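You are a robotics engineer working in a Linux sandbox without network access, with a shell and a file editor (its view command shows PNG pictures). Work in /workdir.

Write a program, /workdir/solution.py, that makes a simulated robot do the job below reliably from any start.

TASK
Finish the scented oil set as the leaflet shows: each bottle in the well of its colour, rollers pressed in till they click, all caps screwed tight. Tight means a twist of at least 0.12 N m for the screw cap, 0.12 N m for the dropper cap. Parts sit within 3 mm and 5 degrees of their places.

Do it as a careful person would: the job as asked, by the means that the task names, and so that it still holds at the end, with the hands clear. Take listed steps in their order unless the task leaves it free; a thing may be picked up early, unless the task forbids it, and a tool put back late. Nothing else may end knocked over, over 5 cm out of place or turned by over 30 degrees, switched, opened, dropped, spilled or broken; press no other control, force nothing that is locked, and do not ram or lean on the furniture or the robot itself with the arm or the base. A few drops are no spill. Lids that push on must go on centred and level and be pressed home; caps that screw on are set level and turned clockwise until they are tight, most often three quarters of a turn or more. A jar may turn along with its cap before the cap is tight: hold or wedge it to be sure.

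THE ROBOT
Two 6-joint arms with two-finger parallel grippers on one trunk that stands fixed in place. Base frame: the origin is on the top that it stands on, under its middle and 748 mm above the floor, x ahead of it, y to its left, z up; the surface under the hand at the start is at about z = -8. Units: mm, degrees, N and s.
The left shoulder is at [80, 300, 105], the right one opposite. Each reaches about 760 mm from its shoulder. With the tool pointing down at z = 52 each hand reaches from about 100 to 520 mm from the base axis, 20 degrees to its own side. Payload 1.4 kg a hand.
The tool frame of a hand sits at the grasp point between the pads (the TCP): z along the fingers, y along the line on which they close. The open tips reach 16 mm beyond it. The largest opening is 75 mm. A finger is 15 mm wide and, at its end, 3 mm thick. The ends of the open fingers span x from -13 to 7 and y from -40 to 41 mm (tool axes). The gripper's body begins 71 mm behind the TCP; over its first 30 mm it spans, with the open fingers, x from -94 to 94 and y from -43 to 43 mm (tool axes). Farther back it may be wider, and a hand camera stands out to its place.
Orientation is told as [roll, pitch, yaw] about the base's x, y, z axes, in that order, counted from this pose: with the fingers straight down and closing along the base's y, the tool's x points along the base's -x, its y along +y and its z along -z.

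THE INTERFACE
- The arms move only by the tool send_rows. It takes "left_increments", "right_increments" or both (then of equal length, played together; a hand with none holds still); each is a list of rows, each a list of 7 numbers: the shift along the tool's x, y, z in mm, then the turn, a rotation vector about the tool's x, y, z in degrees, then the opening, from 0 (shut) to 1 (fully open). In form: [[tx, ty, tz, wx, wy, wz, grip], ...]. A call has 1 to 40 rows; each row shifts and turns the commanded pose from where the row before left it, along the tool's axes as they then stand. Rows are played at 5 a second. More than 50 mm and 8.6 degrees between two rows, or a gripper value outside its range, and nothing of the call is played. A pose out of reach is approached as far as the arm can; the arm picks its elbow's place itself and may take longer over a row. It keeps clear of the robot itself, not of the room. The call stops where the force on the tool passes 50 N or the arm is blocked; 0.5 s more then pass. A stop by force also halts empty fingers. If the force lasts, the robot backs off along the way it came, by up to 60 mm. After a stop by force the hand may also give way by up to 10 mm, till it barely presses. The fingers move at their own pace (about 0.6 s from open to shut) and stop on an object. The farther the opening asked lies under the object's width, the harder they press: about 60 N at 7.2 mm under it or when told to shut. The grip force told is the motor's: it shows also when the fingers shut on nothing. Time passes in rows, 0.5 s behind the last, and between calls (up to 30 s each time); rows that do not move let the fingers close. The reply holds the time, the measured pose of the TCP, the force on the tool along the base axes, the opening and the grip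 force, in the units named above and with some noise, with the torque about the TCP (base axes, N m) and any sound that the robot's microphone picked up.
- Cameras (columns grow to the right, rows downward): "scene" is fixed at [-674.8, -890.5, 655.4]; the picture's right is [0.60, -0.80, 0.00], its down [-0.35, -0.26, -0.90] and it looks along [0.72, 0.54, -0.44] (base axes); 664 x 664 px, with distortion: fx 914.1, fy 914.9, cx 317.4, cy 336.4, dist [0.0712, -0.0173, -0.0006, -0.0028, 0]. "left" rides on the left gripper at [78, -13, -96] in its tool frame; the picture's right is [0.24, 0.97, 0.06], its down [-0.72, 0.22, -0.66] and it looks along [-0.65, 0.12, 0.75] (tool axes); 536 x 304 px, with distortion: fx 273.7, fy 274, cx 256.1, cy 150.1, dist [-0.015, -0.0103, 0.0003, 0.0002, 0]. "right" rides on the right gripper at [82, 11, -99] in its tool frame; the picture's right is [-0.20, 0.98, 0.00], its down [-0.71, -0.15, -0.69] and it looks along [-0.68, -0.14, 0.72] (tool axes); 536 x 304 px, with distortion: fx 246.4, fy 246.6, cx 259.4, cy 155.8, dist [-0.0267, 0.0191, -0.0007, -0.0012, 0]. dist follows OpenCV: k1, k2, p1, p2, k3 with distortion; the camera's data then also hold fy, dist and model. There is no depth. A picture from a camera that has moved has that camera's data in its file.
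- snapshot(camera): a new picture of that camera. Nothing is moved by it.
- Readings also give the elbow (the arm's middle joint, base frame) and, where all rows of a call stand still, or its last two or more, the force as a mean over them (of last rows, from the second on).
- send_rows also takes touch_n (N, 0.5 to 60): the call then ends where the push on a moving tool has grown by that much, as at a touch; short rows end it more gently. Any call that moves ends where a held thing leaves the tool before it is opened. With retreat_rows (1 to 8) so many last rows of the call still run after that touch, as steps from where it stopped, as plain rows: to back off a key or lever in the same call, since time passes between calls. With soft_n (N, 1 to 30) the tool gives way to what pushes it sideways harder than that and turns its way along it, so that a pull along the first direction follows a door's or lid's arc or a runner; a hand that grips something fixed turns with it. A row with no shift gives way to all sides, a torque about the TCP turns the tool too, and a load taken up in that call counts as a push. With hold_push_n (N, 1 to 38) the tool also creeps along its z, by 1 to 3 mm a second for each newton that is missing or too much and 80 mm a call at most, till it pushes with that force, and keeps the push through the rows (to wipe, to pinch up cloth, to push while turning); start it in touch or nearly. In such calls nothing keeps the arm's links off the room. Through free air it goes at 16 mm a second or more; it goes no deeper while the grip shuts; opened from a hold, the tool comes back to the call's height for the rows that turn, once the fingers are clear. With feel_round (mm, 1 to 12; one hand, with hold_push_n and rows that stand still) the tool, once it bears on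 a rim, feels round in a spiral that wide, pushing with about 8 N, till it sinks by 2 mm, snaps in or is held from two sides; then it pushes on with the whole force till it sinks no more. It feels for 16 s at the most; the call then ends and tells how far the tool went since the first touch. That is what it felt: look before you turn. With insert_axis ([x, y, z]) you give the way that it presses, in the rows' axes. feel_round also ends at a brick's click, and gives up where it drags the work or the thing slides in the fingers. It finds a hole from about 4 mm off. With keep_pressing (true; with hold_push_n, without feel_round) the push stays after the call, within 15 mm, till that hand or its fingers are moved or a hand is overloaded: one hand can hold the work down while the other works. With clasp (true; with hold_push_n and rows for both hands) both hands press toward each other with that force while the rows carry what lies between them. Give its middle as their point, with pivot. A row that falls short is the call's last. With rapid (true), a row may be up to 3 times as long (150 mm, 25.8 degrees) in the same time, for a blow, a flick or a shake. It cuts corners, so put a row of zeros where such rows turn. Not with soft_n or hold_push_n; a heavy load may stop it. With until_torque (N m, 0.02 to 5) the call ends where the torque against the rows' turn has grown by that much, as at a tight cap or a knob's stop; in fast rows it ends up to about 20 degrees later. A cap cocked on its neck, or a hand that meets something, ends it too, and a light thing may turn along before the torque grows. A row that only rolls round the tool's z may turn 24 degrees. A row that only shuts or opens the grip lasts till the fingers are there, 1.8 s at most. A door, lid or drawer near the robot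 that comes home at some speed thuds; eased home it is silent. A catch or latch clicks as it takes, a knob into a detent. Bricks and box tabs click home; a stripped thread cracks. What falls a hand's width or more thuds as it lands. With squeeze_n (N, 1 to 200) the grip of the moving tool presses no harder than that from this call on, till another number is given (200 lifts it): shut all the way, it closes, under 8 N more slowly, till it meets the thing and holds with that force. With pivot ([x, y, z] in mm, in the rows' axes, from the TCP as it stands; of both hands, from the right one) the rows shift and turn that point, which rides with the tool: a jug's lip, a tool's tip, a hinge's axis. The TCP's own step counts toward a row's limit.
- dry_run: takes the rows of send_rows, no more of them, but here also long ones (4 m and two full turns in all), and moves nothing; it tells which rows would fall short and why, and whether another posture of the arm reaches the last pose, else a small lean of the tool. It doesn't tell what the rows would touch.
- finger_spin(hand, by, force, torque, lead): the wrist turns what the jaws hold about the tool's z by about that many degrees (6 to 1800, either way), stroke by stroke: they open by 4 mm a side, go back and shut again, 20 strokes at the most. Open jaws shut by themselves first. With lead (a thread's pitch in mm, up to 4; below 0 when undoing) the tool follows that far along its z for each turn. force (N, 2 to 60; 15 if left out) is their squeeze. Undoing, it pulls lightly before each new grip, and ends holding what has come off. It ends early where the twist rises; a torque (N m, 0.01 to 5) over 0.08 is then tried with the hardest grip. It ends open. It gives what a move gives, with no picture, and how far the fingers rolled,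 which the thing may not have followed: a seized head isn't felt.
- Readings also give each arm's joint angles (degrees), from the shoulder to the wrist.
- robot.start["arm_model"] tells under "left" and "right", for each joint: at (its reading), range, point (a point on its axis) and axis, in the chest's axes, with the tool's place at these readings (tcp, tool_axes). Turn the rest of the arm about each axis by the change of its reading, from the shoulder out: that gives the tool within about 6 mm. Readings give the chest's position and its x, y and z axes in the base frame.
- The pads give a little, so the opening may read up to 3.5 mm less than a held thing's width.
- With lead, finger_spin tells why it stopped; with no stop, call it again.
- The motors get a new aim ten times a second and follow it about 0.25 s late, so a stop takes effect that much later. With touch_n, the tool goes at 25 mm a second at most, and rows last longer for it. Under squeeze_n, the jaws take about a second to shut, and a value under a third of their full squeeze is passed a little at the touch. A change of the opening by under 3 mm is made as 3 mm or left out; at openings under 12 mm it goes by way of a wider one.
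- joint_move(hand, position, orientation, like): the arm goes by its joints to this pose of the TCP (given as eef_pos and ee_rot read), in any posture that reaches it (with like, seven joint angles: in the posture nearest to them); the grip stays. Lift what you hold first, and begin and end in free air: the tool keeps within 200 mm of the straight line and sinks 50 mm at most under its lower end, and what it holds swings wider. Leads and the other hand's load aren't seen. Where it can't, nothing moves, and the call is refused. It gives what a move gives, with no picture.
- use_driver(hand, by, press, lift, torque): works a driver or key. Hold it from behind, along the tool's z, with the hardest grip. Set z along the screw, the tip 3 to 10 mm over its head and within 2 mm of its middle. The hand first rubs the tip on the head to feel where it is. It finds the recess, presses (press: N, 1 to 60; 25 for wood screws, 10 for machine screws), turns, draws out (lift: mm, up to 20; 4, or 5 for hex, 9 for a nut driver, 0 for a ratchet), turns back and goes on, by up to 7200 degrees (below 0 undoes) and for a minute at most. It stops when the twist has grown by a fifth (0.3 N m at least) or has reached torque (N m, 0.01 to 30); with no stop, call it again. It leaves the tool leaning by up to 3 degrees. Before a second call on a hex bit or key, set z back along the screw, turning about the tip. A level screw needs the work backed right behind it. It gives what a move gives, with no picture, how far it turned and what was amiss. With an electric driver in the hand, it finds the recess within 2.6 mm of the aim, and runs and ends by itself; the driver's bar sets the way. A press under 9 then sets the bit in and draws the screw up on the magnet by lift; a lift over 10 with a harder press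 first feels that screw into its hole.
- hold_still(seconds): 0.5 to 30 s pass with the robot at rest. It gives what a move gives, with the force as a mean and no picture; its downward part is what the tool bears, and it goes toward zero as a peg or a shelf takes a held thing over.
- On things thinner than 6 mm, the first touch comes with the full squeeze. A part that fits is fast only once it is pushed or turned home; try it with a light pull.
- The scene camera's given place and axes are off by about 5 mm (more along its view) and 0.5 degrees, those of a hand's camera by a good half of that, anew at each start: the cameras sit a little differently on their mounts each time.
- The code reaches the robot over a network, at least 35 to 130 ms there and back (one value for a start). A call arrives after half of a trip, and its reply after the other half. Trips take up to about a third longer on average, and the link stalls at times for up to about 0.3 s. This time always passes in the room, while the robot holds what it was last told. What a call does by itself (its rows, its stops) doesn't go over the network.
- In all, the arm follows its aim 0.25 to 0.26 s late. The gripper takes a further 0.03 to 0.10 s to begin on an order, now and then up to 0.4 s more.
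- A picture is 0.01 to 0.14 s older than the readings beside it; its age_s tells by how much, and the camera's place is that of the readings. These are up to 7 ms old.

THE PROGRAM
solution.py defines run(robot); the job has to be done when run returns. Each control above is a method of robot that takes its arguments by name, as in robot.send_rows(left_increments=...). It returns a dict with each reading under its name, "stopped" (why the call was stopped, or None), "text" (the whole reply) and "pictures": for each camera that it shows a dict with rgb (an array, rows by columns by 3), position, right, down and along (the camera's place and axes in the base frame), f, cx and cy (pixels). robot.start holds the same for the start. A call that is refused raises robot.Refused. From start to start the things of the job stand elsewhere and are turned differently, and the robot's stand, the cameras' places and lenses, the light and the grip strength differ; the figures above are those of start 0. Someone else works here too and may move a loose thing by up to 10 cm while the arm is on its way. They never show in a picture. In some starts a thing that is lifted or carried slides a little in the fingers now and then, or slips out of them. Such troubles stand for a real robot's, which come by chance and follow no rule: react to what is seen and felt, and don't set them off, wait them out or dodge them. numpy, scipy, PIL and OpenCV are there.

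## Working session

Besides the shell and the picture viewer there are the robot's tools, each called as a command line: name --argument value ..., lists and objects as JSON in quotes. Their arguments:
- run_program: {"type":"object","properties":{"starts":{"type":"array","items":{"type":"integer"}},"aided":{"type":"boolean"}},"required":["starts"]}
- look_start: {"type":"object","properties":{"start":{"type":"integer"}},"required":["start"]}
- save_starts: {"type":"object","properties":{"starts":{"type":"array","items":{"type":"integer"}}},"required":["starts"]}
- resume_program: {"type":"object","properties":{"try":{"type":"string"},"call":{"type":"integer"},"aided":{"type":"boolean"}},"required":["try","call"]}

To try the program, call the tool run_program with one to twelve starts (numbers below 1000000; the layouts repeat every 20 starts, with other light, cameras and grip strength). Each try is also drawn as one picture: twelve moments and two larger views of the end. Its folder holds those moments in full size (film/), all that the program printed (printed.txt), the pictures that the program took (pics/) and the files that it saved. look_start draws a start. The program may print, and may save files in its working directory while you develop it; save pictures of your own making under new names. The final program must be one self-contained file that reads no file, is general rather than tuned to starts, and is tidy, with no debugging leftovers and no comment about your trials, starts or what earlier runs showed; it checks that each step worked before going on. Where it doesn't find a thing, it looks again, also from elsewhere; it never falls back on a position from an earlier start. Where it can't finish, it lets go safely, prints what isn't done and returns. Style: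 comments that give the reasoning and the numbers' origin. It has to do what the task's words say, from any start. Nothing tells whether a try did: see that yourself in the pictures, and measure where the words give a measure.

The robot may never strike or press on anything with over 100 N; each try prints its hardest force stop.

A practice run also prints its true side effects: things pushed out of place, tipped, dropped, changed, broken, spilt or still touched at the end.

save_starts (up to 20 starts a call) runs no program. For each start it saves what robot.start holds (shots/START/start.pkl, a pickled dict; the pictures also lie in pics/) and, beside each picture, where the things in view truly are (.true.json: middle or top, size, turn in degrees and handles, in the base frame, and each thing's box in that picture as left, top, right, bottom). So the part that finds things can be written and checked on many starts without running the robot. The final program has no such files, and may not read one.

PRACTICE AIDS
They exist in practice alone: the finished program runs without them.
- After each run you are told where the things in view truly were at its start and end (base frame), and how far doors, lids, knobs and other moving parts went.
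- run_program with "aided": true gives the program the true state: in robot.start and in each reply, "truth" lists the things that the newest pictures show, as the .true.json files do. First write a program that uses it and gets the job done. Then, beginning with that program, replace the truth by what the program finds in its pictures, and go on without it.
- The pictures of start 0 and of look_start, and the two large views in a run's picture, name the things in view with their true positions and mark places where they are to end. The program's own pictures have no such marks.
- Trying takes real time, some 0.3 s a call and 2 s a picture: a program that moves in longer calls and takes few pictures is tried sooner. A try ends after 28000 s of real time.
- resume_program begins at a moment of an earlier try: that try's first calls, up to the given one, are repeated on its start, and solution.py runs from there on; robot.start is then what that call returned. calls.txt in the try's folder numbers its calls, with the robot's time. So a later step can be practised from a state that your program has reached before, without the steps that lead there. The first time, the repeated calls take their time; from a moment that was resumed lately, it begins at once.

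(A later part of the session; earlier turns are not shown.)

```bash
cd /workdir && cat src/f_rig.py
```

```text
# ----------------------------------------------------------------------------------------
# Moving the arms among the things. For this an arm is a cloud of balls (x, y, z, radius).
# ----------------------------------------------------------------------------------------
def row_of_balls(a, b, radius, pitch):
    count = int(norm(np.subtract(b, a)) / pitch) + 2
    return np.linspace([*a, radius], [*b, radius], count)


# A finger with its pad at y = 0, in rows: z, half its thickness, and where its slanted edge is.
FINGER_BALLS = np.vstack([row_of_balls((7.3 - half, half, z), (edge + half, half, z), half, 3 + 1.5 * half)
                          for z, half, edge in ((14, 1.5, -3.5), (9.5, 1.8, -7.5), (4, 2.2, -12.5),
                                                (-3, 2.7, -19), (-11, 3.3, -26), (-20, 5, -35),
                                                (-30, 7, -46), (-41, 10, -62), (-55, 12, -95))])
PALM_BALLS = np.vstack([np.stack(grid([-80, -60, -40, -20, 2], [-42, -21, 0, 21, 42], [-72], [17]), 1),
                        row_of_balls((-44, 0, -105), (-44, 0, -185), 39, 30), [(-76, 0, -98, 25)]])
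LINK_BALLS = [np.array([(10, 0, 0, 65)]), row_of_balls((0, 0, 50), (0, 0, UPPER_ARM), 52, 45),
              row_of_balls((20, 0, 55), (*FOREARM[:1], 0, FOREARM[1]), 46, 45),
              np.array([(0, 0, 0, 54), (45, 0, -25, 44), (55, 0, -WRIST_DROP, 49)])]
JOINT_SETS = np.array(list(itertools.product((0, 1), repeat=6)))
SCATTER = 0.1  # degrees by which a joint that moves misses its mark
SOFT = {"soft_n": 30}  # near things the tool gives way; it also keeps to its rows better so
ROOM = 18  # mm to keep from things on the way, as the arm cuts corners


def carried(pose, balls):
    centres = apply(pose, balls[:, :3])
    return np.concatenate([centres, np.broadcast_to(balls[:, 3:], centres.shape[:-1] + (1,))], -1)


def thinned(balls):
    """All the big balls and a third of the others."""
    radii = balls.reshape(-1, *balls.shape[-2:])[0, :, 3]
    return balls[..., (radii > 20) | (np.arange(len(radii)) % 3 == 0), :]


def gap_to_bodies(balls, bodies, most=40.0):
    """For each cloud of balls, its least distance from the bodies, up to a limit."""
    gaps = np.full(balls.shape[:-1], float(most))
    centres, radii = balls[..., :3], balls[..., 3]
    low, high = (centres - radii[..., None]).min((0, 1)), (centres + radii[..., None]).max((0, 1))
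    for shape, pose in bodies:
        corners = apply(pose, shape.bounds.corners)
        if np.any(corners.min(0) > high + most) or np.any(corners.max(0) < low - most):
            continue
        outside = np.maximum(corners.min(0) - centres, centres - corners.max(0)).max(-1)
        near = outside - radii < gaps
        own = apply(inv(pose), centres[near])
        gap = np.min([solid.gap(own) for solid in shape.solids], 0) * norm(pose[:3, 0])
        gaps[near] = np.minimum(gaps[near], gap - radii[near])
    return gaps.min(-1)


def room_at(points, bodies, most=40.0):
    balls = np.insert(points, 3, 0, axis=-1).reshape(-1, 1, 4)
    return gap_to_bodies(balls, bodies, most).reshape(points.shape[:-1])


def gap_between(balls, others):
    a, b = balls[..., :3], np.swapaxes(others[..., :3], -1, -2)
    apart = np.sqrt(np.sum(a * a, -1, keepdims=True) + np.sum(b * b, -2, keepdims=True) - 2 * a @ b)
    return (apart - balls[..., None, 3] - others[..., None, :, 3]).min((-1, -2))


class Rig:
    """Both arms with their cameras, and what is known of the room."""

    def __init__(self, robot):
        self.robot, self.world = robot, World(robot.start)
        self.arms = {hand: Arm(robot, hand, self.world.set_posture) for hand in SIDE}
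        self.random = np.random.default_rng(0)
        self.setbacks = 0  # with the present part
        self.vain = collections.defaultdict(list)  # where each kind of thing was looked for in vain
        self.trails = {hand: [] for hand in SIDE}  # the postures by which each arm came

    def look(self, hand):
        view = View(hand, self.robot.snapshot(camera=hand)["pictures"][hand], dict(self.world.postures))
        self.world.enter(view)
        return view

    def catch_up(self):
        """Return to the present after going over older pictures."""
        for arm in self.arms.values():
            arm.report()

    def whim(self, count=None):
        """Something to add to merits, so that what has failed isn't tried in just the same way."""
        return 0.6 * min(self.setbacks, 5) * (self.random.random(count) - 0.5)

    def heard(self, sound):
        return any(sound in arm.sounds for arm in self.arms.values())

    def forget_sounds(self):
        for arm in self.arms.values():
            arm.sounds = ""

    def load(self, hand):
        return next((thing for thing in self.world.known() if thing.carrier == hand), None)

    def hand_balls(self, hand, width):
        """The gripper and its camera, in the tool's axes."""
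        camera = apply(self.world.mount(hand), -13 * Z)
        finger = FINGER_BALLS + [0, width / 2, 0, 0]
        return np.vstack([finger, finger * [1, -1, 1, 1], PALM_BALLS, [(*camera, 28)],
                          row_of_balls((0, 0, -125), camera, 13, 25)])

    def arm_balls(self, hand, q, width, load=None, as_read=False):
        """The balls of the arm's near links, of its forearm, and of all beyond that."""
        frames, held = (links if as_read else self.world.frames)(hand, q), [self.hand_balls(hand, width)]
        for solid in load.shape.solids if load else []:
            axis = np.outer(np.sort(solid.corners[:, 2])[[0, -1]], Z)
            ends = apply(self.world.sized(self.world.own_pose(load)), axis)
            held.append(row_of_balls(*ends, norm(solid.corners[:, :2]).max(), 8))
        clouds = [*map(carried, frames, LINK_BALLS), carried(frames[-1], np.vstack(held))]
        return np.concatenate(clouds[:2], -2), clouds[2], np.concatenate(clouds[3:], -2)

    def gap_to_robot(self, hand, q, width, load, as_read):
        """How far an arm stays from itself, the other arm and the stands. The robot judges that
        by the readings, with margins that are up to 25 mm wider than the balls."""
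        other = self.arms[OTHER[hand]]
        near, forearm, far = map(thinned, self.arm_balls(hand, q, width, load, as_read))
        theirs = np.vstack(self.arm_balls(other.hand, other.q, other.width, self.load(other.hand), as_read))
        gaps = [gap_between(far, near) + 10,
                gap_between(np.concatenate([near, forearm, far], -2), thinned(theirs)) - (28 if as_read else 10)]
        if as_read:  # it takes an arm's foot plate for a sausage, give or take 5 mm
            from_plate = far[..., :3] - [60, 0, 20]
            from_plate[..., 1] = np.maximum(np.abs(np.abs(far[..., 1]) - 300) - 75, 0)
            gaps += [0.7 * (norm(from_plate) - 47 - far[..., 3]).min(-1),
                     0.7 * gap_to_bodies(far, ROBOT_BASE[:1], 60)]
        return np.min(gaps, 0)

    def clearance(self, hand, q, width=None, without=(), load=None, table=0.0):
        """For each posture, how far the arm stays from the table, the things and the robot."""
        if len(q) > 100:  # in batches, for memory's sake
            return np.concatenate([self.clearance(hand, half, width, without, load, table)
                                   for half in np.array_split(q, 2)])
        width = self.arms[hand].width if width is None else width
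        outer = np.concatenate(self.arm_balls(hand, q, width, load)[1:], -2)
        loads = [thing for thing in self.world.known() if thing.carrier]
        # Ahead, whatever ends the free table may be a jar, and those are up to 160 mm tall.
        unexplored = np.max([on_map(self.world.table, outer[..., :3]) + 20,
                             outer[..., 2] - 160, 200 - outer[..., 0]], 0)
        return np.min([gap_to_bodies(outer, self.world.bodies([*without, *loads])),
                       (np.minimum(outer[..., 2] - table, unexplored) - outer[..., 3]).min(-1),
                       2 * norm(q[:, None] - self.arms[hand].barred).min(1) - 20,
                       *(self.gap_to_robot(hand, q, width, load, as_read) for as_read in (False, True))], 0)

    def route(self, hand, goal, room=ROOM):
        """The shortest free way to a posture: straight, or by higher or earlier postures."""
        def gaps(q):  # twice the room over the table, where a small part may lie unnoticed
            far = self.arm_balls(hand, q, self.arms[hand].width)[2]
            return np.minimum(self.clearance(hand, q, load=self.load(hand)), (far[..., 2] - far[..., 3]).min(-1) / 2)

        ends = np.array([self.arms[hand].q, goal])
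        end_gaps = gaps(ends)

        def is_free(q):
            # Where an end of the way is close to something, the way may be so near that end.
            needed = (end_gaps - 3 + 0.5 * norm(q[:, None] - ends)).min(1)
            return gaps(q) >= np.minimum(room, needed)

        @functools.cache
        def leg_is_free(a, b):
            return is_free(np.linspace(stops[a], stops[b], int(lengths[a, b] / 2.5))).all()

        between = np.linspace(*ends, 5)
        raised = joints_for(hand, shift(z=[30, 70, 130])[:, None] @ links(hand, between)[-1]).reshape(-1, 6)
        high = [(swing, *fold, *wrist, q[5]) for q in between[::2] for swing in (q[0], q[0] / 3)
                for fold in ((-15, 105), (5, 85)) for wrist in (q[3:5], (60, 90))]
        stops = np.vstack([raised[np.isfinite(raised).all(1)], high, *self.trails[hand][-8:]])
        stops = np.clip(stops, JOINT_LOW, JOINT_HIGH)
        stops = np.vstack([ends, stops[is_free(stops)]])
        lengths = norm(stops[:, None] - stops) + 10
        while True:
            before, way = dijkstra(lengths, indices=0, return_predecessors=True)[1], [1]
            if before[1] < 0 and room == ROOM:
                return self.route(hand, goal, ROOM / 2.5)
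            if before[1] < 0:
                raise NoWay(f"no free way for the {hand} arm")
            while way[0]:
                way.insert(0, before[way[0]])
            blocked = next((leg for leg in zip(way, way[1:]) if not leg_is_free(*leg)), None)
            if not blocked:
                return list(stops[way[1:]])
            lengths[blocked] = np.inf

    def go(self, hand, q):
        arm = self.arms[hand]
        if not arm.aim_known:
            with contextlib.suppress(self.robot.Refused):
                arm.jump(np.clip(arm.q, JOINT_LOW, JOINT_HIGH))
        way = self.route(hand, q)
        self.trails[hand] += way
        arm.follow(way + [q], pace=0.55 if self.load(hand) else 1.0)  # what slips isn't flung far
        arm.free_droop = arm.droop

    def park(self, hand):
        q = mirrored(hand, [-40, -25, 110, 70, 90, 0])
        if norm(q - self.arms[hand].q) > 5:
            self.go(hand, q)
            with contextlib.suppress(self.robot.Refused):
                self.arms[hand].jump(q)

    def park_both(self):
        with contextlib.suppress(NoWay):  # the right arm may be in its way
            self.park("left")
        self.park("right")
        self.park("left")

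    def leaned(self, hand, tool):
        """The posture for a tool pose. Where the wrist can't bend that far, the tool leans outward."""
        q = self.world.joints(hand, tool)
        for _ in range(6):
            over = np.nan_to_num(np.maximum(q[..., 3] - JOINT_HIGH[3] + 0.5, 0))
            hinge = shift(*np.moveaxis(tool[..., :3, 3], -1, 0)) @ turn("z", q[..., 0])
            tool = hinge @ turn("y", -0.55 * over) @ inv(hinge) @ tool
            q = self.world.joints(hand, tool)
        return q

    def nearest_posture(self, hand, tool):
        q = self.leaned(hand, tool)
        if np.min(joint_room(q)) < -3:
            raise NoWay(f"out of the {hand} arm's reach")
        return q

    def slide(self, hand, tool, step=8.0, **options):
        """Take the tool straight to a pose, by so many millimetres or degrees a row."""
        start = self.world.tool(hand)
        way = as_six(inv(start) @ tool)
        shares = np.linspace(0, 1, int(norm(way) / step) + 2)[1:]
        path = self.nearest_posture(hand, start @ nudge(np.outer(shares, way)))
        self.arms[hand].follow(list(path), **SOFT, **options)

    def lift(self, hand, height):
        """Go straight up, as far as the arm can."""
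        path = self.leaned(hand, shift(z=np.arange(6, height + 7, 7)) @ self.world.tool(hand))
        if path := list(itertools.takewhile(lambda q: joint_room(q) > -3, path)):
            self.arms[hand].follow(path, **SOFT)

    def miss(self, hand, tool, point):
        """How far a point of the tool is from where this pose has it, and the turn that is left."""
        now = self.world.tool(hand)
        return np.append(apply(tool, point) - apply(now, point), as_six(tool @ inv(now))[3:])

    def steer(self, hand, tool, tolerance, point, **options):
        """One step to a pose. Each joint that moves adds scatter, so only those worth it are
        moved. The tolerance is for x, y and z of a point of the tool, and the turns about these."""
        arm, error = self.arms[hand], self.miss(hand, tool, point) / tolerance
        effect = np.hstack([levers(hand, arm.q, point) * RAD, joint_axes(links(hand, arm.q))[1]]) / tolerance
        effects = effect.T * JOINT_SETS[1:, None]
        steps = np.linalg.pinv(effects, 1e-3) @ error
        left = norm((effects @ steps[..., None])[..., 0] - error) ** 2 + SCATTER ** 2 * np.sum(effects ** 2, (1, 2))
        left += 1e3 * (joint_room(arm.q + steps) < min(0.5, joint_room(arm.q) - 0.01))
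        arm.follow([arm.q + steps[left.argmin()]], **SOFT, **options)

    def settle(self, hand, tool, tolerance, point, tries=8):
        """Steer till the tool is within the tolerance. Returns whether it was so at once."""
        for steps in range(tries):
            if norm(self.miss(hand, tool, point) / tolerance) < 1:
                break
            self.steer(hand, tool, tolerance, point)
        log("  settle", steps, self.miss(hand, tool, point))  # DEV
        return steps == 0

    def viewpoints(self, hand, target, distances, slants):
        """Postures that show a point 10 degrees beyond the fingertips, and the camera's places.
        `slants` are angles of the sight from the vertical."""
        tips = apply(inv(self.world.mount(hand)), TIP_Z * Z)
        around, slant, roll, distance = grid(np.arange(0, 360, 20), slants, np.arange(0, 360, 30), distances)
        cameras = (shift(*target) @ turn("z", around) @ turn("x", 180 + slant) @ turn("z", roll)
                   @ shift(z=-distance) @ turn("x", heading(tips[::-1]) - 10))
        q = self.world.joints(hand, cameras @ inv(self.world.mount(hand)))
        # With the wrist over the shoulder, the arm's errors can't be foreseen well.
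        good = (joint_room(q) > 3) & (norm((links(hand, q)[4][:, :3, 3] - shoulder(hand))[:, :2]) > 95)
        return q[good], cameras[good, :3, 3]

    def go_to_best(self, hand, q, merits, headroom=0.0):
        """Go to the best of the postures that is free. Returns whether there was one."""
        ranked = q[np.argsort(-merits)[:np.isfinite(merits).sum()]]
        for first in range(0, min(len(ranked), 900), 30):
            batch = ranked[first:first + 30]
            for posture in batch[self.clearance(hand, batch, load=self.load(hand), table=headroom) > ROOM][:1]:
                with contextlib.suppress(NoWay):
                    self.go(hand, posture)
                    return True
        return False
```

```bash
cd /workdir && cat src/g_survey.py
```

```text
# ----------------------------------------------------------------------------------------
# The first look round.
# ----------------------------------------------------------------------------------------
HEADROOM = 75  # mm: while a tall thing's place is unknown, the hands keep above its height
LOW_HEADROOMS = {"roller": 10, "cap": 20, "dropper": 20}  # with ROOM, about 10 mm over these as they lie
ON_TABLE = [2, 2, 0.2, 0, 0, 5]  # how well the pose of a thing is known when it has been found


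def sweep(rig, hand, offset=0.0):
    """Pictures straight down from 390 mm, higher than anything on the table. The wrist is
    cocked first to one side and then to the other, which covers all that the arm reaches."""
    postures = [(swing + offset, -20, 108, 76, 45, 100) for swing in range(-85, 46, 26)]
    postures += [(swing + offset, -20, 108, 76, 135, -100) for swing in range(45, -116, -20)]
    views = []
    rig.park(OTHER[hand])
    for q in postures:
        rig.go(hand, mirrored(hand, q))
        views.append(rig.look(hand))
    return views


def fit_rack(world, rack, view, calibrated=False):
    """Calibrate by a picture if it shows the rack, and return whether it does. Till an arm has seen
    the rack, its view may be some centimetres off and askew, so the search closes in step by step."""
    world.enter(view)
    pose, others = world.sized(world.pose(rack)), world.bodies([rack])
    found = match([view], rack.shape, pose[None], others, 9, 1.5, every=3)
    if found.score < 0.58 and found.count > 15 and not calibrated and world.doubt(view, rack) > 2.5:
        changes = inv(pose) @ world.possible_poses(view, rack) - np.eye(4)
        for share, reach in ((1.2, 12), (0.4, 7.5), (0.15, 4.5)):
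            found = match([view], rack.shape, pose + share * pose @ changes, others, reach, 1.5, every=3)
            pose = found.pose
    return (found.score > (PLAIN if calibrated else 0.5) and found.count > 40
            and world.fit(view, rack, found.pose, SURPRISE if calibrated else np.inf))


def circle_rack(rig, hand, rack, earlier):
    """Pictures of the rack from eight postures as unlike each other as can be, which tells the
    joints' errors apart. The hand stays above the bottles and short of the leaflet."""
    pose = rig.world.pose(rack)
    rig.park(OTHER[hand])
    q = rig.viewpoints(hand, apply(pose, RACK_TOP * Z), [260, 300], [0, 20, 40])[0]
    far = rig.arm_balls(hand, q, 0)[2]
    q = q[(apply(inv(pose), far[..., :3])[..., 0] + far[..., 3]).max(1) < 150]
    views, fitted = [view for view in earlier if view.hand == hand], 0
    for _ in range(14 if len(q) else 0):
        unlike = norm((q[:, None] - [view.postures[hand].q for view in views]) * [2, 2, 2, 1, 1, 0.7])
        if fitted < 8 and rig.go_to_best(hand, q, unlike.min(1), HEADROOM + 12):
            views.append(rig.look(hand))
            fitted += fit_rack(rig.world, rack, views[-1])
    return [view for view in views if view not in earlier]


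def calibrate(rig):
    """Find the rack and learn the arms' errors from it. Returns it and the pictures."""
    world, fingers, views, sightings = rig.world, [], [], []
    for hand, arm in rig.arms.items():
        arm.jump(mirrored(hand, [0, -5, 100, 80, 90, 0]))
    for hand, arm in rig.arms.items():
        for opening in (75, 50, 25, 12):
            arm.grip(opening)
            fingers.append(rig.look(hand))
            world.fit_fingers(fingers[-1])
        arm.grip(0)
    for offset, least in ((0, 0.45), (11, PLAIN)):
        views += sweep(rig, "left", offset) + sweep(rig, "right", offset)
        sightings = [(found, view) for view in views if (found := find_rack(view)) and found.score > least]
        if sightings:
            break
    else:
        raise Setback("the rack wasn't found")
    found, view = max(sightings, key=lambda sighting: sighting[0].score)
    rack, vague = world.add("rack"), [30, 30, 0, 0, 0, 5]
    world.put(rack, rigid(found.pose), vague)
    world.enter(view)
    world.fit(view, rack, found.pose)
    for view in sorted(views, key=lambda view: norm(view.eye - found.pose[:3, 3])):
        fit_rack(world, rack, view)
    rig.catch_up()
    views = circle_rack(rig, "right", rack, views) + circle_rack(rig, "left", rack, views) + views
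    with world.reconsidering():
        world.put(rack, world.pose(rack), vague)
        for view in fingers:
            world.fit_fingers(view)
        for view in views:
            fit_rack(world, rack, view)
    world.pin(rack)
    for view in views:
        world.enter(view)
    rig.catch_up()
    return rack, views


def find_holder(world, views):
    """The parts' holder is only in the way. It is long and its holes repeat, so the search starts
    again from where it has led."""
    holder, found = world.add("holder"), []
    for guess in guesses(world, "holder", views, 4):
        for _ in range(2):
            shown_in = best_views(views, guess.pose[:3, 3] + 22 * Z, world.bodies(), 7)
            poses = variants("holder", guess.pose, np.arange(-6, 7, 2))
            guess = best_pose(shown_in, "holder", poses, world.bodies(), 70, 2)
        found.append(guess)
    log("holder", *[guess.score for guess in found])  # DEV
    if found and (best := max(found, key=lambda guess: guess.score)).score > FOUND:
        world.put(holder, rigid(best.pose), [2, 2, 0, 0, 0, 1.5])


def read_labels(world, rack, views):
    """The middle of each colour's well, in the rack's axes. The wide well is marigold's."""
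    pose, places = world.sized(world.pose(rack)), [y for y, _ in WELLS]
    fits = np.zeros((3, 3))
    for row, y in zip(fits, places):
        for view in best_views(views, apply(pose, [LABEL_X, y, RACK_TOP]), [], 6):
            row += label_fits(view, pose, y) / 6
    order = max(itertools.permutations(range(3)), key=lambda order: fits[range(3), order].sum())
    log("labels", fits.ravel())  # DEV
    if fits[range(3), order].min() < 0.05:  # a label scores 0.4 or more, and wood next to nothing
        raise Setback("the wells' labels can't be read")
    return {COLOURS[k]: np.array([WELL_X, y, WELL_FLOOR]) for k, y in zip((*order, 3), places)}


def track(world, view, thing):
    """Look for a thing near where it is expected, and correct the estimate by it.
    Returns how well it fits (0 to 1), or None if too little of it is in sight."""
    pose = world.sized(world.pose(thing))
    if thing.carrier:
        pads = world.tool(thing.carrier) @ shift(z=10)
        poses = pads @ turn("y", [0, -3, 3, -6, 6]) @ inv(pads) @ pose
    else:
        poses = variants(thing.kind, pose, [0, -3, 3])
    reach = min(2 + 2.5 * world.doubt(view, thing), 9)
    found = match([view], thing.shape, poses, world.bodies([thing]), reach, 0.5, view.pose[:3, :2].T)
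    world.surprise = 0  # DEV
    if found.count >= 15 and found.score > SEEN:
        if not world.fit(view, thing, found.pose, SURPRISE) and found.score > PLAIN:  # then it has shifted
            world.put(thing, world.own_pose(thing), thing.spread, thing.carrier)
            world.fit(view, thing, found.pose, SURPRISE)
    log("  track", view.hand, thing.kind, np.array([found.score, found.edges, found.colour]), int(found.count), round(world.surprise), as_six(inv(rigid(pose)) @ world.pose(thing)))  # DEV
    return found.score if found.count >= 15 else None


def swap_ends(world, views, thing):
    """A cap's outline is the same both ways round. But at the open end, the middle is half as
    bright as the rim or less. Turns the cap round if the pictures say so, and returns whether."""
    if thing.kind != "cap":
        return False
    pose, votes = world.sized(world.pose(thing)), 0.0
    for view, (z, outward) in itertools.product(views, ((0, -1), (CAP_LENGTH, 1))):
        facing = outward * unit(view.eye - apply(pose, z * Z)) @ pose[:3, 2]
        rings = apply(pose, np.vstack([circle(radius, z, 24) for radius in (10, 7, 4)]))
        uv, shown = view.project(rings)
        shown = (shown & ~hidden(view.eye, rings, world.bodies([thing]) + view.hands)).reshape(3, -1).all(0)
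        if facing > 0.25 and shown.mean() > 0.6:
            levels = np.log(pixels_at(view.image, uv).mean(1) + 0.03).reshape(3, -1)[:, shown]
            votes += outward * facing * (np.clip(np.median(levels[0]) - np.median(levels[1:]), 0, 0.7) - 0.25)
    log("  ends", votes)  # DEV
    if votes > 0.08:
        swapped = world.own_pose(thing) @ shift(z=world.scale * CAP_LENGTH) @ turn("x", 180)
        world.put(thing, swapped, thing.spread, thing.carrier)
    return votes > 0.08


def observe(rig, hand):
    """A new picture, with the arm's calibration brought up to date by the rack and the holder."""
    view = rig.look(hand)
    for thing in rig.world.known():
        if thing.kind in ("rack", "holder"):
            fit_rack(rig.world, thing, view, calibrated=True)
    return view


def views_round(rig, point, distances, slant=38):
    """Pictures of a point from one side after another, for as long as more are asked for.
    `slant` is the best angle of sight from the vertical."""
    world, sides = rig.world, []
    headroom = max([0] + [LOW_HEADROOMS.get(thing.kind, HEADROOM) for thing in world.things if thing.anchor is None])
    for hand in sorted(SIDE, key=lambda hand: abs(norm(shoulder(hand) - point) - 280)):
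        rig.park(OTHER[hand])
        q, eyes = rig.viewpoints(hand, point, distances, slant + np.array([-26, -10, 2, 14]))
        shown = np.mean([~hidden(spot, eyes, world.bodies(), -1) for spot in point + circle(8, 0, 6)], 0)
        while len(q):
            unlike = np.min([angle_between(eyes - point, side) for side in sides] + [70 + 0 * shown], 0)
            merits = (7 * shown + unlike / 15 - np.abs(angle_between(eyes - point, Z) - slant) / 15
                      - norm(eyes - point) / 40 - norm(q - rig.arms[hand].q) / 200 + rig.whim(len(q)))
            if not rig.go_to_best(hand, q, np.where(unlike > 10, merits, -np.inf), headroom):
                break
            view = observe(rig, hand)
            sides.append(view.eye - point)
            yield view


def confirm(rig, thing, ground):
    """Look closely whether such a thing rests over a point, and if so, enter its pose. One picture
    may be spoilt by glare or by something in the way."""
    world, kind, views, misses = rig.world, thing.kind, [], 0
    poses, point, slant = resting_poses(world, kind, ground, 10), ground + LOOKS[kind][1] * Z, 38
    if is_hole(ground):
        point, slant = ground + 26 * Z, 14
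    for view in itertools.islice(views_round(rig, point, [165, 195, 235, 290, 360], slant), 5):
        found = best_pose([view], kind, poses, world.bodies(), 13, 1.0)
        log("confirm", kind, point.round(), np.array([found.score, found.edges, found.colour]), int(found.count), (apply(found.pose, MIDDLE[kind] * Z) - point).round(), round(heading(found.pose[:3, 2])))  # DEV
        if found.score < 0.75 * FOUND:
            misses += 1 if views or found.score > 0.4 * FOUND else 2
            if misses > 1:
                break
            continue
        views.append(view)
        if len(views) > 2 and (found := best_pose(views, kind, poses, world.bodies(), 13, 1.0)).score > FOUND:
            if (ground[2] or kind != "roller") and not is_real(world, views, kind, found):
                continue
            world.put(thing, rigid(found.pose), ON_TABLE)
            for earlier in views[::-1]:
                world.enter(earlier)
                track(world, earlier, thing)
            swap_ends(world, views, thing)
            rig.catch_up()
            return True
    return False


def try_guesses(rig, things, found, most):
    """Look at some guesses for lost things of one kind. Returns whether all are found then."""
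    lost, tried = [thing for thing in things if thing.anchor is None], []
    for guess in found:
        ground = ground_of(things[0].kind, guess.pose)
        in_vain = sum(norm(ground - other) < 10 for other in rig.vain[things[0].kind])
        if lost and len(tried) < most and all(norm(ground - other) > 13 for other in tried) and in_vain < 2:
            if confirm(rig, lost[-1], ground):
                tried.append(np.append(rig.world.middle(lost.pop())[:2], ground[2]))
            else:
                tried.append(ground)
                rig.vain[things[0].kind].append(ground)
    return not lost


def find(rig, things, views, off_table=True):
    """Find the lost ones among things of one kind, from the likely places in some pictures."""
    world, kind = rig.world, things[0].kind
    count = 24 if kind == "roller" else 10  # many pale spots pass for a roller
    return (all(thing.anchor is not None for thing in things)
            or try_guesses(rig, things, guesses(world, kind, views, count), 4 + len(things))
            or off_table and try_guesses(rig, things, guesses_off_table(world, kind, views), 2 + len(things)))


def views_into_corners(rig):
    """Pictures of what the rack, the holder and the robot's feet hide in a sweep."""
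    world = rig.world
    points = [apply(world.pose(thing), y * Y)
              for thing in world.known() if thing.kind in ("rack", "holder") for y in (80, -80)]
    points += [np.array([90.0, y, 0]) for y in (-130, 130)]
    return [view for point in points
            for view in itertools.islice(views_round(rig, point + 62 * Z, [210, 260, 320], 24), 3)]


def find_again(rig, things):
    """Look for the first of some lost things: where it was, round there, then everywhere."""
    views = []
    if (place := things[0].last_seen) is not None:
        if confirm(rig, things[0], place):
            return
        views = list(itertools.islice(views_round(rig, place + 30 * Z, [310, 360], 26), 5))
        if find(rig, things[:1], views):
            return
    offset = rig.random.uniform(-10, 10)
    views += sweep(rig, "left", offset) + sweep(rig, "right", offset)
    if not find(rig, things, views, off_table=False) and not find(rig, things, views + views_into_corners(rig)):
        del rig.vain[things[0].kind][::2]  # one of these may be right after all
```

```bash
cd /workdir && cat src/k_job.py; cat tmp/fr2.py; cat tmp/la.py
```

```text
# ----------------------------------------------------------------------------------------
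# The job, in the leaflet's order: bottles, rollers, screw caps, dropper cap.
# ----------------------------------------------------------------------------------------
PARTS = {**dict.fromkeys(COLOURS, 1), "cap": 3, "dropper": 1, "roller": 3}  # big ones are sought first
# Heights over a bottle's foot at which a part first meets it, rests loosely, and is home.
HEIGHTS = {"roller": (76, 69.3, 68), "cap": (77.3, 63.3, 63.3 - THREAD), "dropper": (122, 67.8, 67.8 - THREAD)}
STUCK = {"bottle": 2.5, "roller": 6, "cap": 4, "dropper": 4}  # higher over its rest, a part is put in anew
IN_WELL = [0.35, 0.35, 0.1, 0.2, 0.2, 1.2]  # the play of a bottle in its well
TRIES = 14  # for each part, regrips included


class Job:
    def __init__(self, robot):
        self.rig = Rig(robot)
        self.world = self.rig.world
        self.troubles = (Setback, robot.Refused, ValueError)  # the last: from NaN joints, out of reach
        self.todo = {"bottle": list(COLOURS), "roller": list(COLOURS[:3]),
                     "cap": list(COLOURS[:3]), "dropper": ["marigold"]}
        self.rack, self.wells, self.bottles = None, {}, {}
        self.loose = []  # the parts that aren't in place yet
        self.placed = {}  # the others, by step and colour
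        self.carry, self.deliveries = None, 0  # the plan for what is in a hand, and the tries with that grip
        self.doubts = self.presses = 0  # since the last part was put in: unclear grips, and pushes on it

    def survey(self):
        world, (self.rack, views) = self.world, calibrate(self.rig)
        plain = table_maps(views, [], ["table"])["table"]
        world.fixtures += find_leaflet(views)
        world.table = free_table(plain, world.pose(self.rack), world.bodies())
        find_holder(world, views)
        self.wells = read_labels(world, self.rack, views)
        self.loose = [world.add(kind) for kind, count in PARTS.items() for _ in range(count)]
        self.bottles = {thing.kind: thing for thing in self.loose if thing.kind in COLOURS}
        self.persist(lambda: self.find_parts(views))
        world.table = free_table(plain, world.pose(self.rack), world.bodies())  # the parts explain more of it

    def find_parts(self, views):
        """What isn't found now is sought again when its turn comes."""
        kinds = [[thing for thing in self.loose if thing.kind == kind] for kind in PARTS]
        if missing := [things for things in kinds if not find(self.rig, things, views, off_table=False)]:
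            views = views + views_into_corners(self.rig)
        for things in missing:
            find(self.rig, things, views)
        return True

    def seat(self, step, colour):
        scale = self.world.scale
        if step == "bottle":
            return Seat(self.rack, shift(*scale * self.wells[colour]), scale * (RACK_TOP - WELL_FLOOR))
        meets, rests, _ = scale * np.array(HEIGHTS[step])
        return Seat(self.bottles[colour], shift(z=rests), meets - rests)

    def loosen(self, colour):
        """A bottle that has been touched may have shifted within its well's play."""
        self.world.put(self.bottles[colour], self.world.pose(self.bottles[colour]), IN_WELL)

    def in_the_way(self, colour):
        """The loose parts that lie in or over a bottle's well."""
        world, foot = self.world, seat_pose(self.world, self.seat("bottle", colour))[:3, 3]
        shaft = row_of_balls(foot + 8 * Z, foot + 60 * Z, world.scale * GRIP_PLACES[colour][0][3], 4)
        return [thing for thing in world.known() if thing in self.loose and thing.kind != colour
                and gap_to_bodies(shaft[None], [(thing.shape, world.sized(world.pose(thing)))]) < 0]

    def seek(self, step, things):
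        """Find what is needed next. A part that was lost over a seat may have dropped into it."""
        for thing in sorted(things, key=lambda thing: thing.last_seen is None):
            if thing.anchor is not None or thing.last_seen is None and any(
                    other.anchor is not None and other.kind == thing.kind for other in things):
                continue
            for colour in self.todo[step] if thing.last_seen is not None else []:
                near = norm((seat_pose(self.world, self.seat(step, colour))[:3, 3] - thing.last_seen)[:2]) < 30
                if near and thing.kind in (step, colour) and self.sight(thing, step, colour) is not None:
                    return self.place(thing, step, colour)
            find_again(self.rig, [thing])

    def take(self, step):
        """Pick up whichever part is easiest, or first what blocks a well."""
        rig = self.rig
        things = [thing for thing in self.loose if thing.kind == step or step == "bottle" and thing.kind in COLOURS]
        self.seek(step, things)
        if any(thing not in self.loose for thing in things):
            return
        for thing in self.loose if step == "bottle" else []:  # another missing part may lie in a well
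            if thing not in things and thing.anchor is None and (thing.last_seen is not None or rig.setbacks > 2):
                find_again(rig, [thing])
        rig.park_both()
        self.deliveries = 0
        for colour in self.todo["bottle"]:
            if blocking := self.in_the_way(colour):
                sunk = blocking[0].kind == "roller" and self.world.middle(blocking[0])[2] < RACK_TOP
                self.carry = None if sunk else plan_aside(rig, blocking)
                if not self.carry:
                    half = self.world.scale * dict(WELLS)[self.wells[colour][1]]
                    self.carry = dig_out(rig, blocking[0], self.seat("bottle", colour), half)
                    return
                break
        else:
            seats = {colour: self.seat(step, colour) for colour in self.todo[step]}
            options = [(thing, colour) for thing in things for colour in seats
                       if thing.anchor is not None and thing.kind in (step, colour)]
            if not options:
                raise Setback(f"no {step} was found")
            self.carry = plan_carry(rig, options, seats, self.loose)
        pick_up(rig, self.carry.thing, self.carry.take)

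    def place(self, thing, step, colour):
        self.loose.remove(thing)
        self.placed[step, colour] = thing
        self.doubts = self.presses = 0

    def deliver(self, step):
        """Take the held part to its place, or to where it can be gripped better."""
        rig, world, carry, thing = self.rig, self.world, self.carry, self.carry.thing
        self.deliveries += 1
        check_held(rig, thing, carry.take)
        if thing.kind not in COLOURS and (carry.colour or self.deliveries > 1) and not inspect(rig, thing):
            self.doubts += 1
            if self.doubts % 3:  # lay it down and grip it anew; but poor light may never show it better
                carry = carry._replace(colour=None)
        seats = {colour: self.seat(step, colour) for colour in self.todo[step]
                 if carry.colour and thing.kind in (step, colour) and self.deliveries <= 3}
        self.carry = carry._replace(spare=None)  # a second try goes elsewhere
        carry = plan_delivery(rig, carry, seats, seat_pose(world, self.seat(step, self.todo[step][0])))
        rig.forget_sounds()
        seat = seats[carry.colour] if carry.colour else table_seat(world, self.rack, carry.spare)
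        try:
            put_down(rig, thing, carry.give, seat)
        except Setback:
            if not (carry.colour and rig.heard("snap")):  # else it would take its bottle along
                raise
        self.carry = None
        if carry.colour:
            self.place(thing, step, carry.colour)
        let_go(rig, carry.give.hand)
        if not carry.colour:
            world.lose(thing)  # it may roll

    def sight(self, thing, step, colour):
        """Look for a part in its seat. Returns how high it is over where it rests loosely, or None."""
        world = self.world
        if step != "bottle":
            self.loosen(colour)
        seat, scores = self.seat(step, colour), []
        lowest = 0 if step == "bottle" else HEIGHTS[step][2] - HEIGHTS[step][1]
        world.put(thing, seat_pose(world, seat), [0.6, 0.6, 1 if step == "bottle" else 5, 0, 0, 1.5])
        for view in itertools.islice(views_round(self.rig, world.middle(thing) + 8 * Z, [180, 230, 290], 58), 4):
            if step != "bottle":
                track(world, view, seat.host)
            scores.append(track(world, view, thing) or 0)
            if sum(score > SEEN for score in scores) >= 2 and height_over(world, thing, seat) > lowest - 3:
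                self.rig.park_both()
                log("measure", step, colour, height_over(world, thing, seat))  # DEV
                return height_over(world, thing, seat)
        world.lose(thing)
        return None

    def measure(self, step, colour):
        thing = self.placed[step, colour]
        if (height := self.sight(thing, step, colour)) is not None:
            return height
        if step != "bottle":
            self.measure("bottle", colour)  # it may have gone with its bottle
        self.undo(step, colour)
        raise Lost(thing)

    def undo(self, step, colour):
        """Count a part as loose again. What is fast on a bottle goes with it, unseen."""
        self.loose.append(self.placed.pop((step, colour)))
        self.todo[step] += [colour] * (colour not in self.todo[step])
        for rider in HEIGHTS if step == "bottle" else []:
            if (rider, colour) in self.placed:
                self.world.lose(self.placed[rider, colour])

    def finish(self, step, colour):
        """Press or screw a part home, and make sure that it is."""
        rig, thing = self.rig, self.placed[step, colour]
        height = self.measure(step, colour)
        aside = norm((self.world.pose(thing) - seat_pose(self.world, self.seat(step, colour)))[:2, 3])
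        cocked = step == "roller" and (aside > 2.5 or self.presses >= 2)  # 2.5 mm: it leans by over 10 degrees
        if (height > STUCK[step] or cocked) and not rig.heard("snap"):
            self.undo(step, colour)
            raise Setback(f"the {step} ({colour}) hasn't gone down")
        if step == "roller" and not rig.heard("snap"):
            self.presses += 1
            press_in(rig, thing)
        if step in ("cap", "dropper"):
            depth = self.world.scale * THREAD
            screw_on(rig, thing, self.world.pose(thing)[2, 3] - height - depth)
            if self.measure(step, colour) > -0.45 * depth:
                raise Setback(f"the {colour} bottle's {step} is tight too high up")
        self.loosen(colour)
        self.todo[step].remove(colour)
        for rider, (_, _, home) in HEIGHTS.items():
            if (rider, colour) in self.placed and self.placed[rider, colour].anchor is None:
                pose = self.world.pose(self.bottles[colour]) @ shift(z=self.world.scale * home)
                self.world.put(self.placed[rider, colour], pose, ON_BOTTLE)

    def recover(self, trouble, keep=True):
        """Take the hands out of the way. What has gone astray counts as lost; what is still held
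        is kept for another try."""
        print(f"Setback: {trouble}")
        log("SETBACK", trouble)  # DEV
        rig, world, astray = self.rig, self.world, getattr(trouble, "thing", None)
        if self.carry:
            self.carry.thing.mishaps[self.carry.take.hand].append(rig.arms[self.carry.take.hand].q)
        if self.carry and (isinstance(trouble, Slipped) or not keep or not self.carry.thing.carrier):
            astray = self.carry.thing
        elif not self.carry:  # a thing that is being drawn from a well has no plan yet
            astray = astray or rig.load("left") or rig.load("right")
        if astray in self.loose:
            world.lose(astray)
            self.carry = None
        elif astray in self.bottles.values() and astray.kind not in self.todo["bottle"]:
            self.todo["bottle"].append(astray.kind)
        # The hand that only watched goes first, as it stands in the other's way.
        for hand in sorted(SIDE, key=lambda hand: rig.arms[hand].at_work):
            with contextlib.suppress(*self.troubles):
                if self.carry and rig.load(hand):
                    relax(rig, hand)
                    rig.lift(hand, np.clip(175 - world.tool(hand)[2, 3], 0, 70))
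                    continue
                if rig.arms[hand].at_work:
                    let_go(rig, hand)
                rig.park(hand)

    def advance(self):
        """Do the next thing that is due. Returns whether that has finished a part."""
        step = next(step for step, colours in self.todo.items() if colours)
        colour = next((colour for colour in self.todo[step] if (step, colour) in self.placed), None)
        checkpoint(self, "JOB " + step)  # DEV
        if colour and not self.carry:
            self.finish(step, colour)
            return True
        if not self.carry:
            self.take(step)
        if self.carry:
            self.deliver(step)
        return False

    def persist(self, attempt):
        """Repeat an attempt till it says that it is done."""
        self.rig.setbacks = 0
        for _ in range(TRIES):
            try:
                if attempt():
                    return
            except self.troubles as trouble:
                self.rig.setbacks += 1
                self.recover(trouble)
        raise Setback("too many tries")

    def work(self):
        if self.rack is None:  # DEV
            self.survey()
        while any(self.todo.values()):
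            self.persist(self.advance)
        self.rig.park_both()


def run(robot):
    job = Job(robot)
    try:
        job.work()
    except job.troubles as trouble:
        job.recover(trouble, keep=False)
    left = [f"{step} ({colour})" for step, colours in job.todo.items() for colour in colours]
    print("Not done: " + ", ".join(left) if left else "The set is finished.")
import sys;sys.path[:0]=['/workdir/build','/workdir/dev']
from go import *
d='/workdir/runs/'+sys.argv[1]
fr=core.fit_rack;mt=core.match;M=[]
def m(*a,**k):
    r=mt(*a,**k);M.append(r);return r
core.match=m
def f(world,rack,view,calibrated=False):
    M.clear();world.enter(view);db=world.doubt(view,rack);world.surprise=0;r=fr(world,rack,view,calibrated)
    if M[0].count>15: print(view.n,view.hand,r,[(round(x.score,2),int(x.count)) for x in M],'doubt',round(db,1),'surp',round(world.surprise),world.pose(rack)[:2,3].round(),round(world.scale,3))
    return r
core.fit_rack=f
def fn(robot):
    r=begin(robot);job=Job(r);job.survey()
replay(d,fn,int(sys.argv[2]))
import sys;sys.path[:0]=['/workdir/tmp']
from pm import *
LOG=[];core.log=lambda *a:LOG.append(a)
ds=sorted(d for r in('037','038','039','044','047') for d in glob.glob(f'/workdir/runs/{r}_start*'))
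C=collections.Counter()
for d in ds[int(sys.argv[1])::2]:
    R,V,job=survey_views(d);w=job.world;pose=w.sized(w.pose(job.rack));bad=[]
    for v in V:
        for k in(0,-60,60):
            p=pose@shift(y=k);n=visible_edges(v,SHAPES['rack'],p,v.hands+ROBOT_BASE,3)[1].sum()
            if n>40:
                ok=labels_agree(v,p);C[k,ok]+=1
                if ok!=(k==0): bad.append((k,int(n),LOG[-1][1].round(2).tolist()))
    if bad: print(d[-12:],len(bad),bad[:3])
print(C)
```

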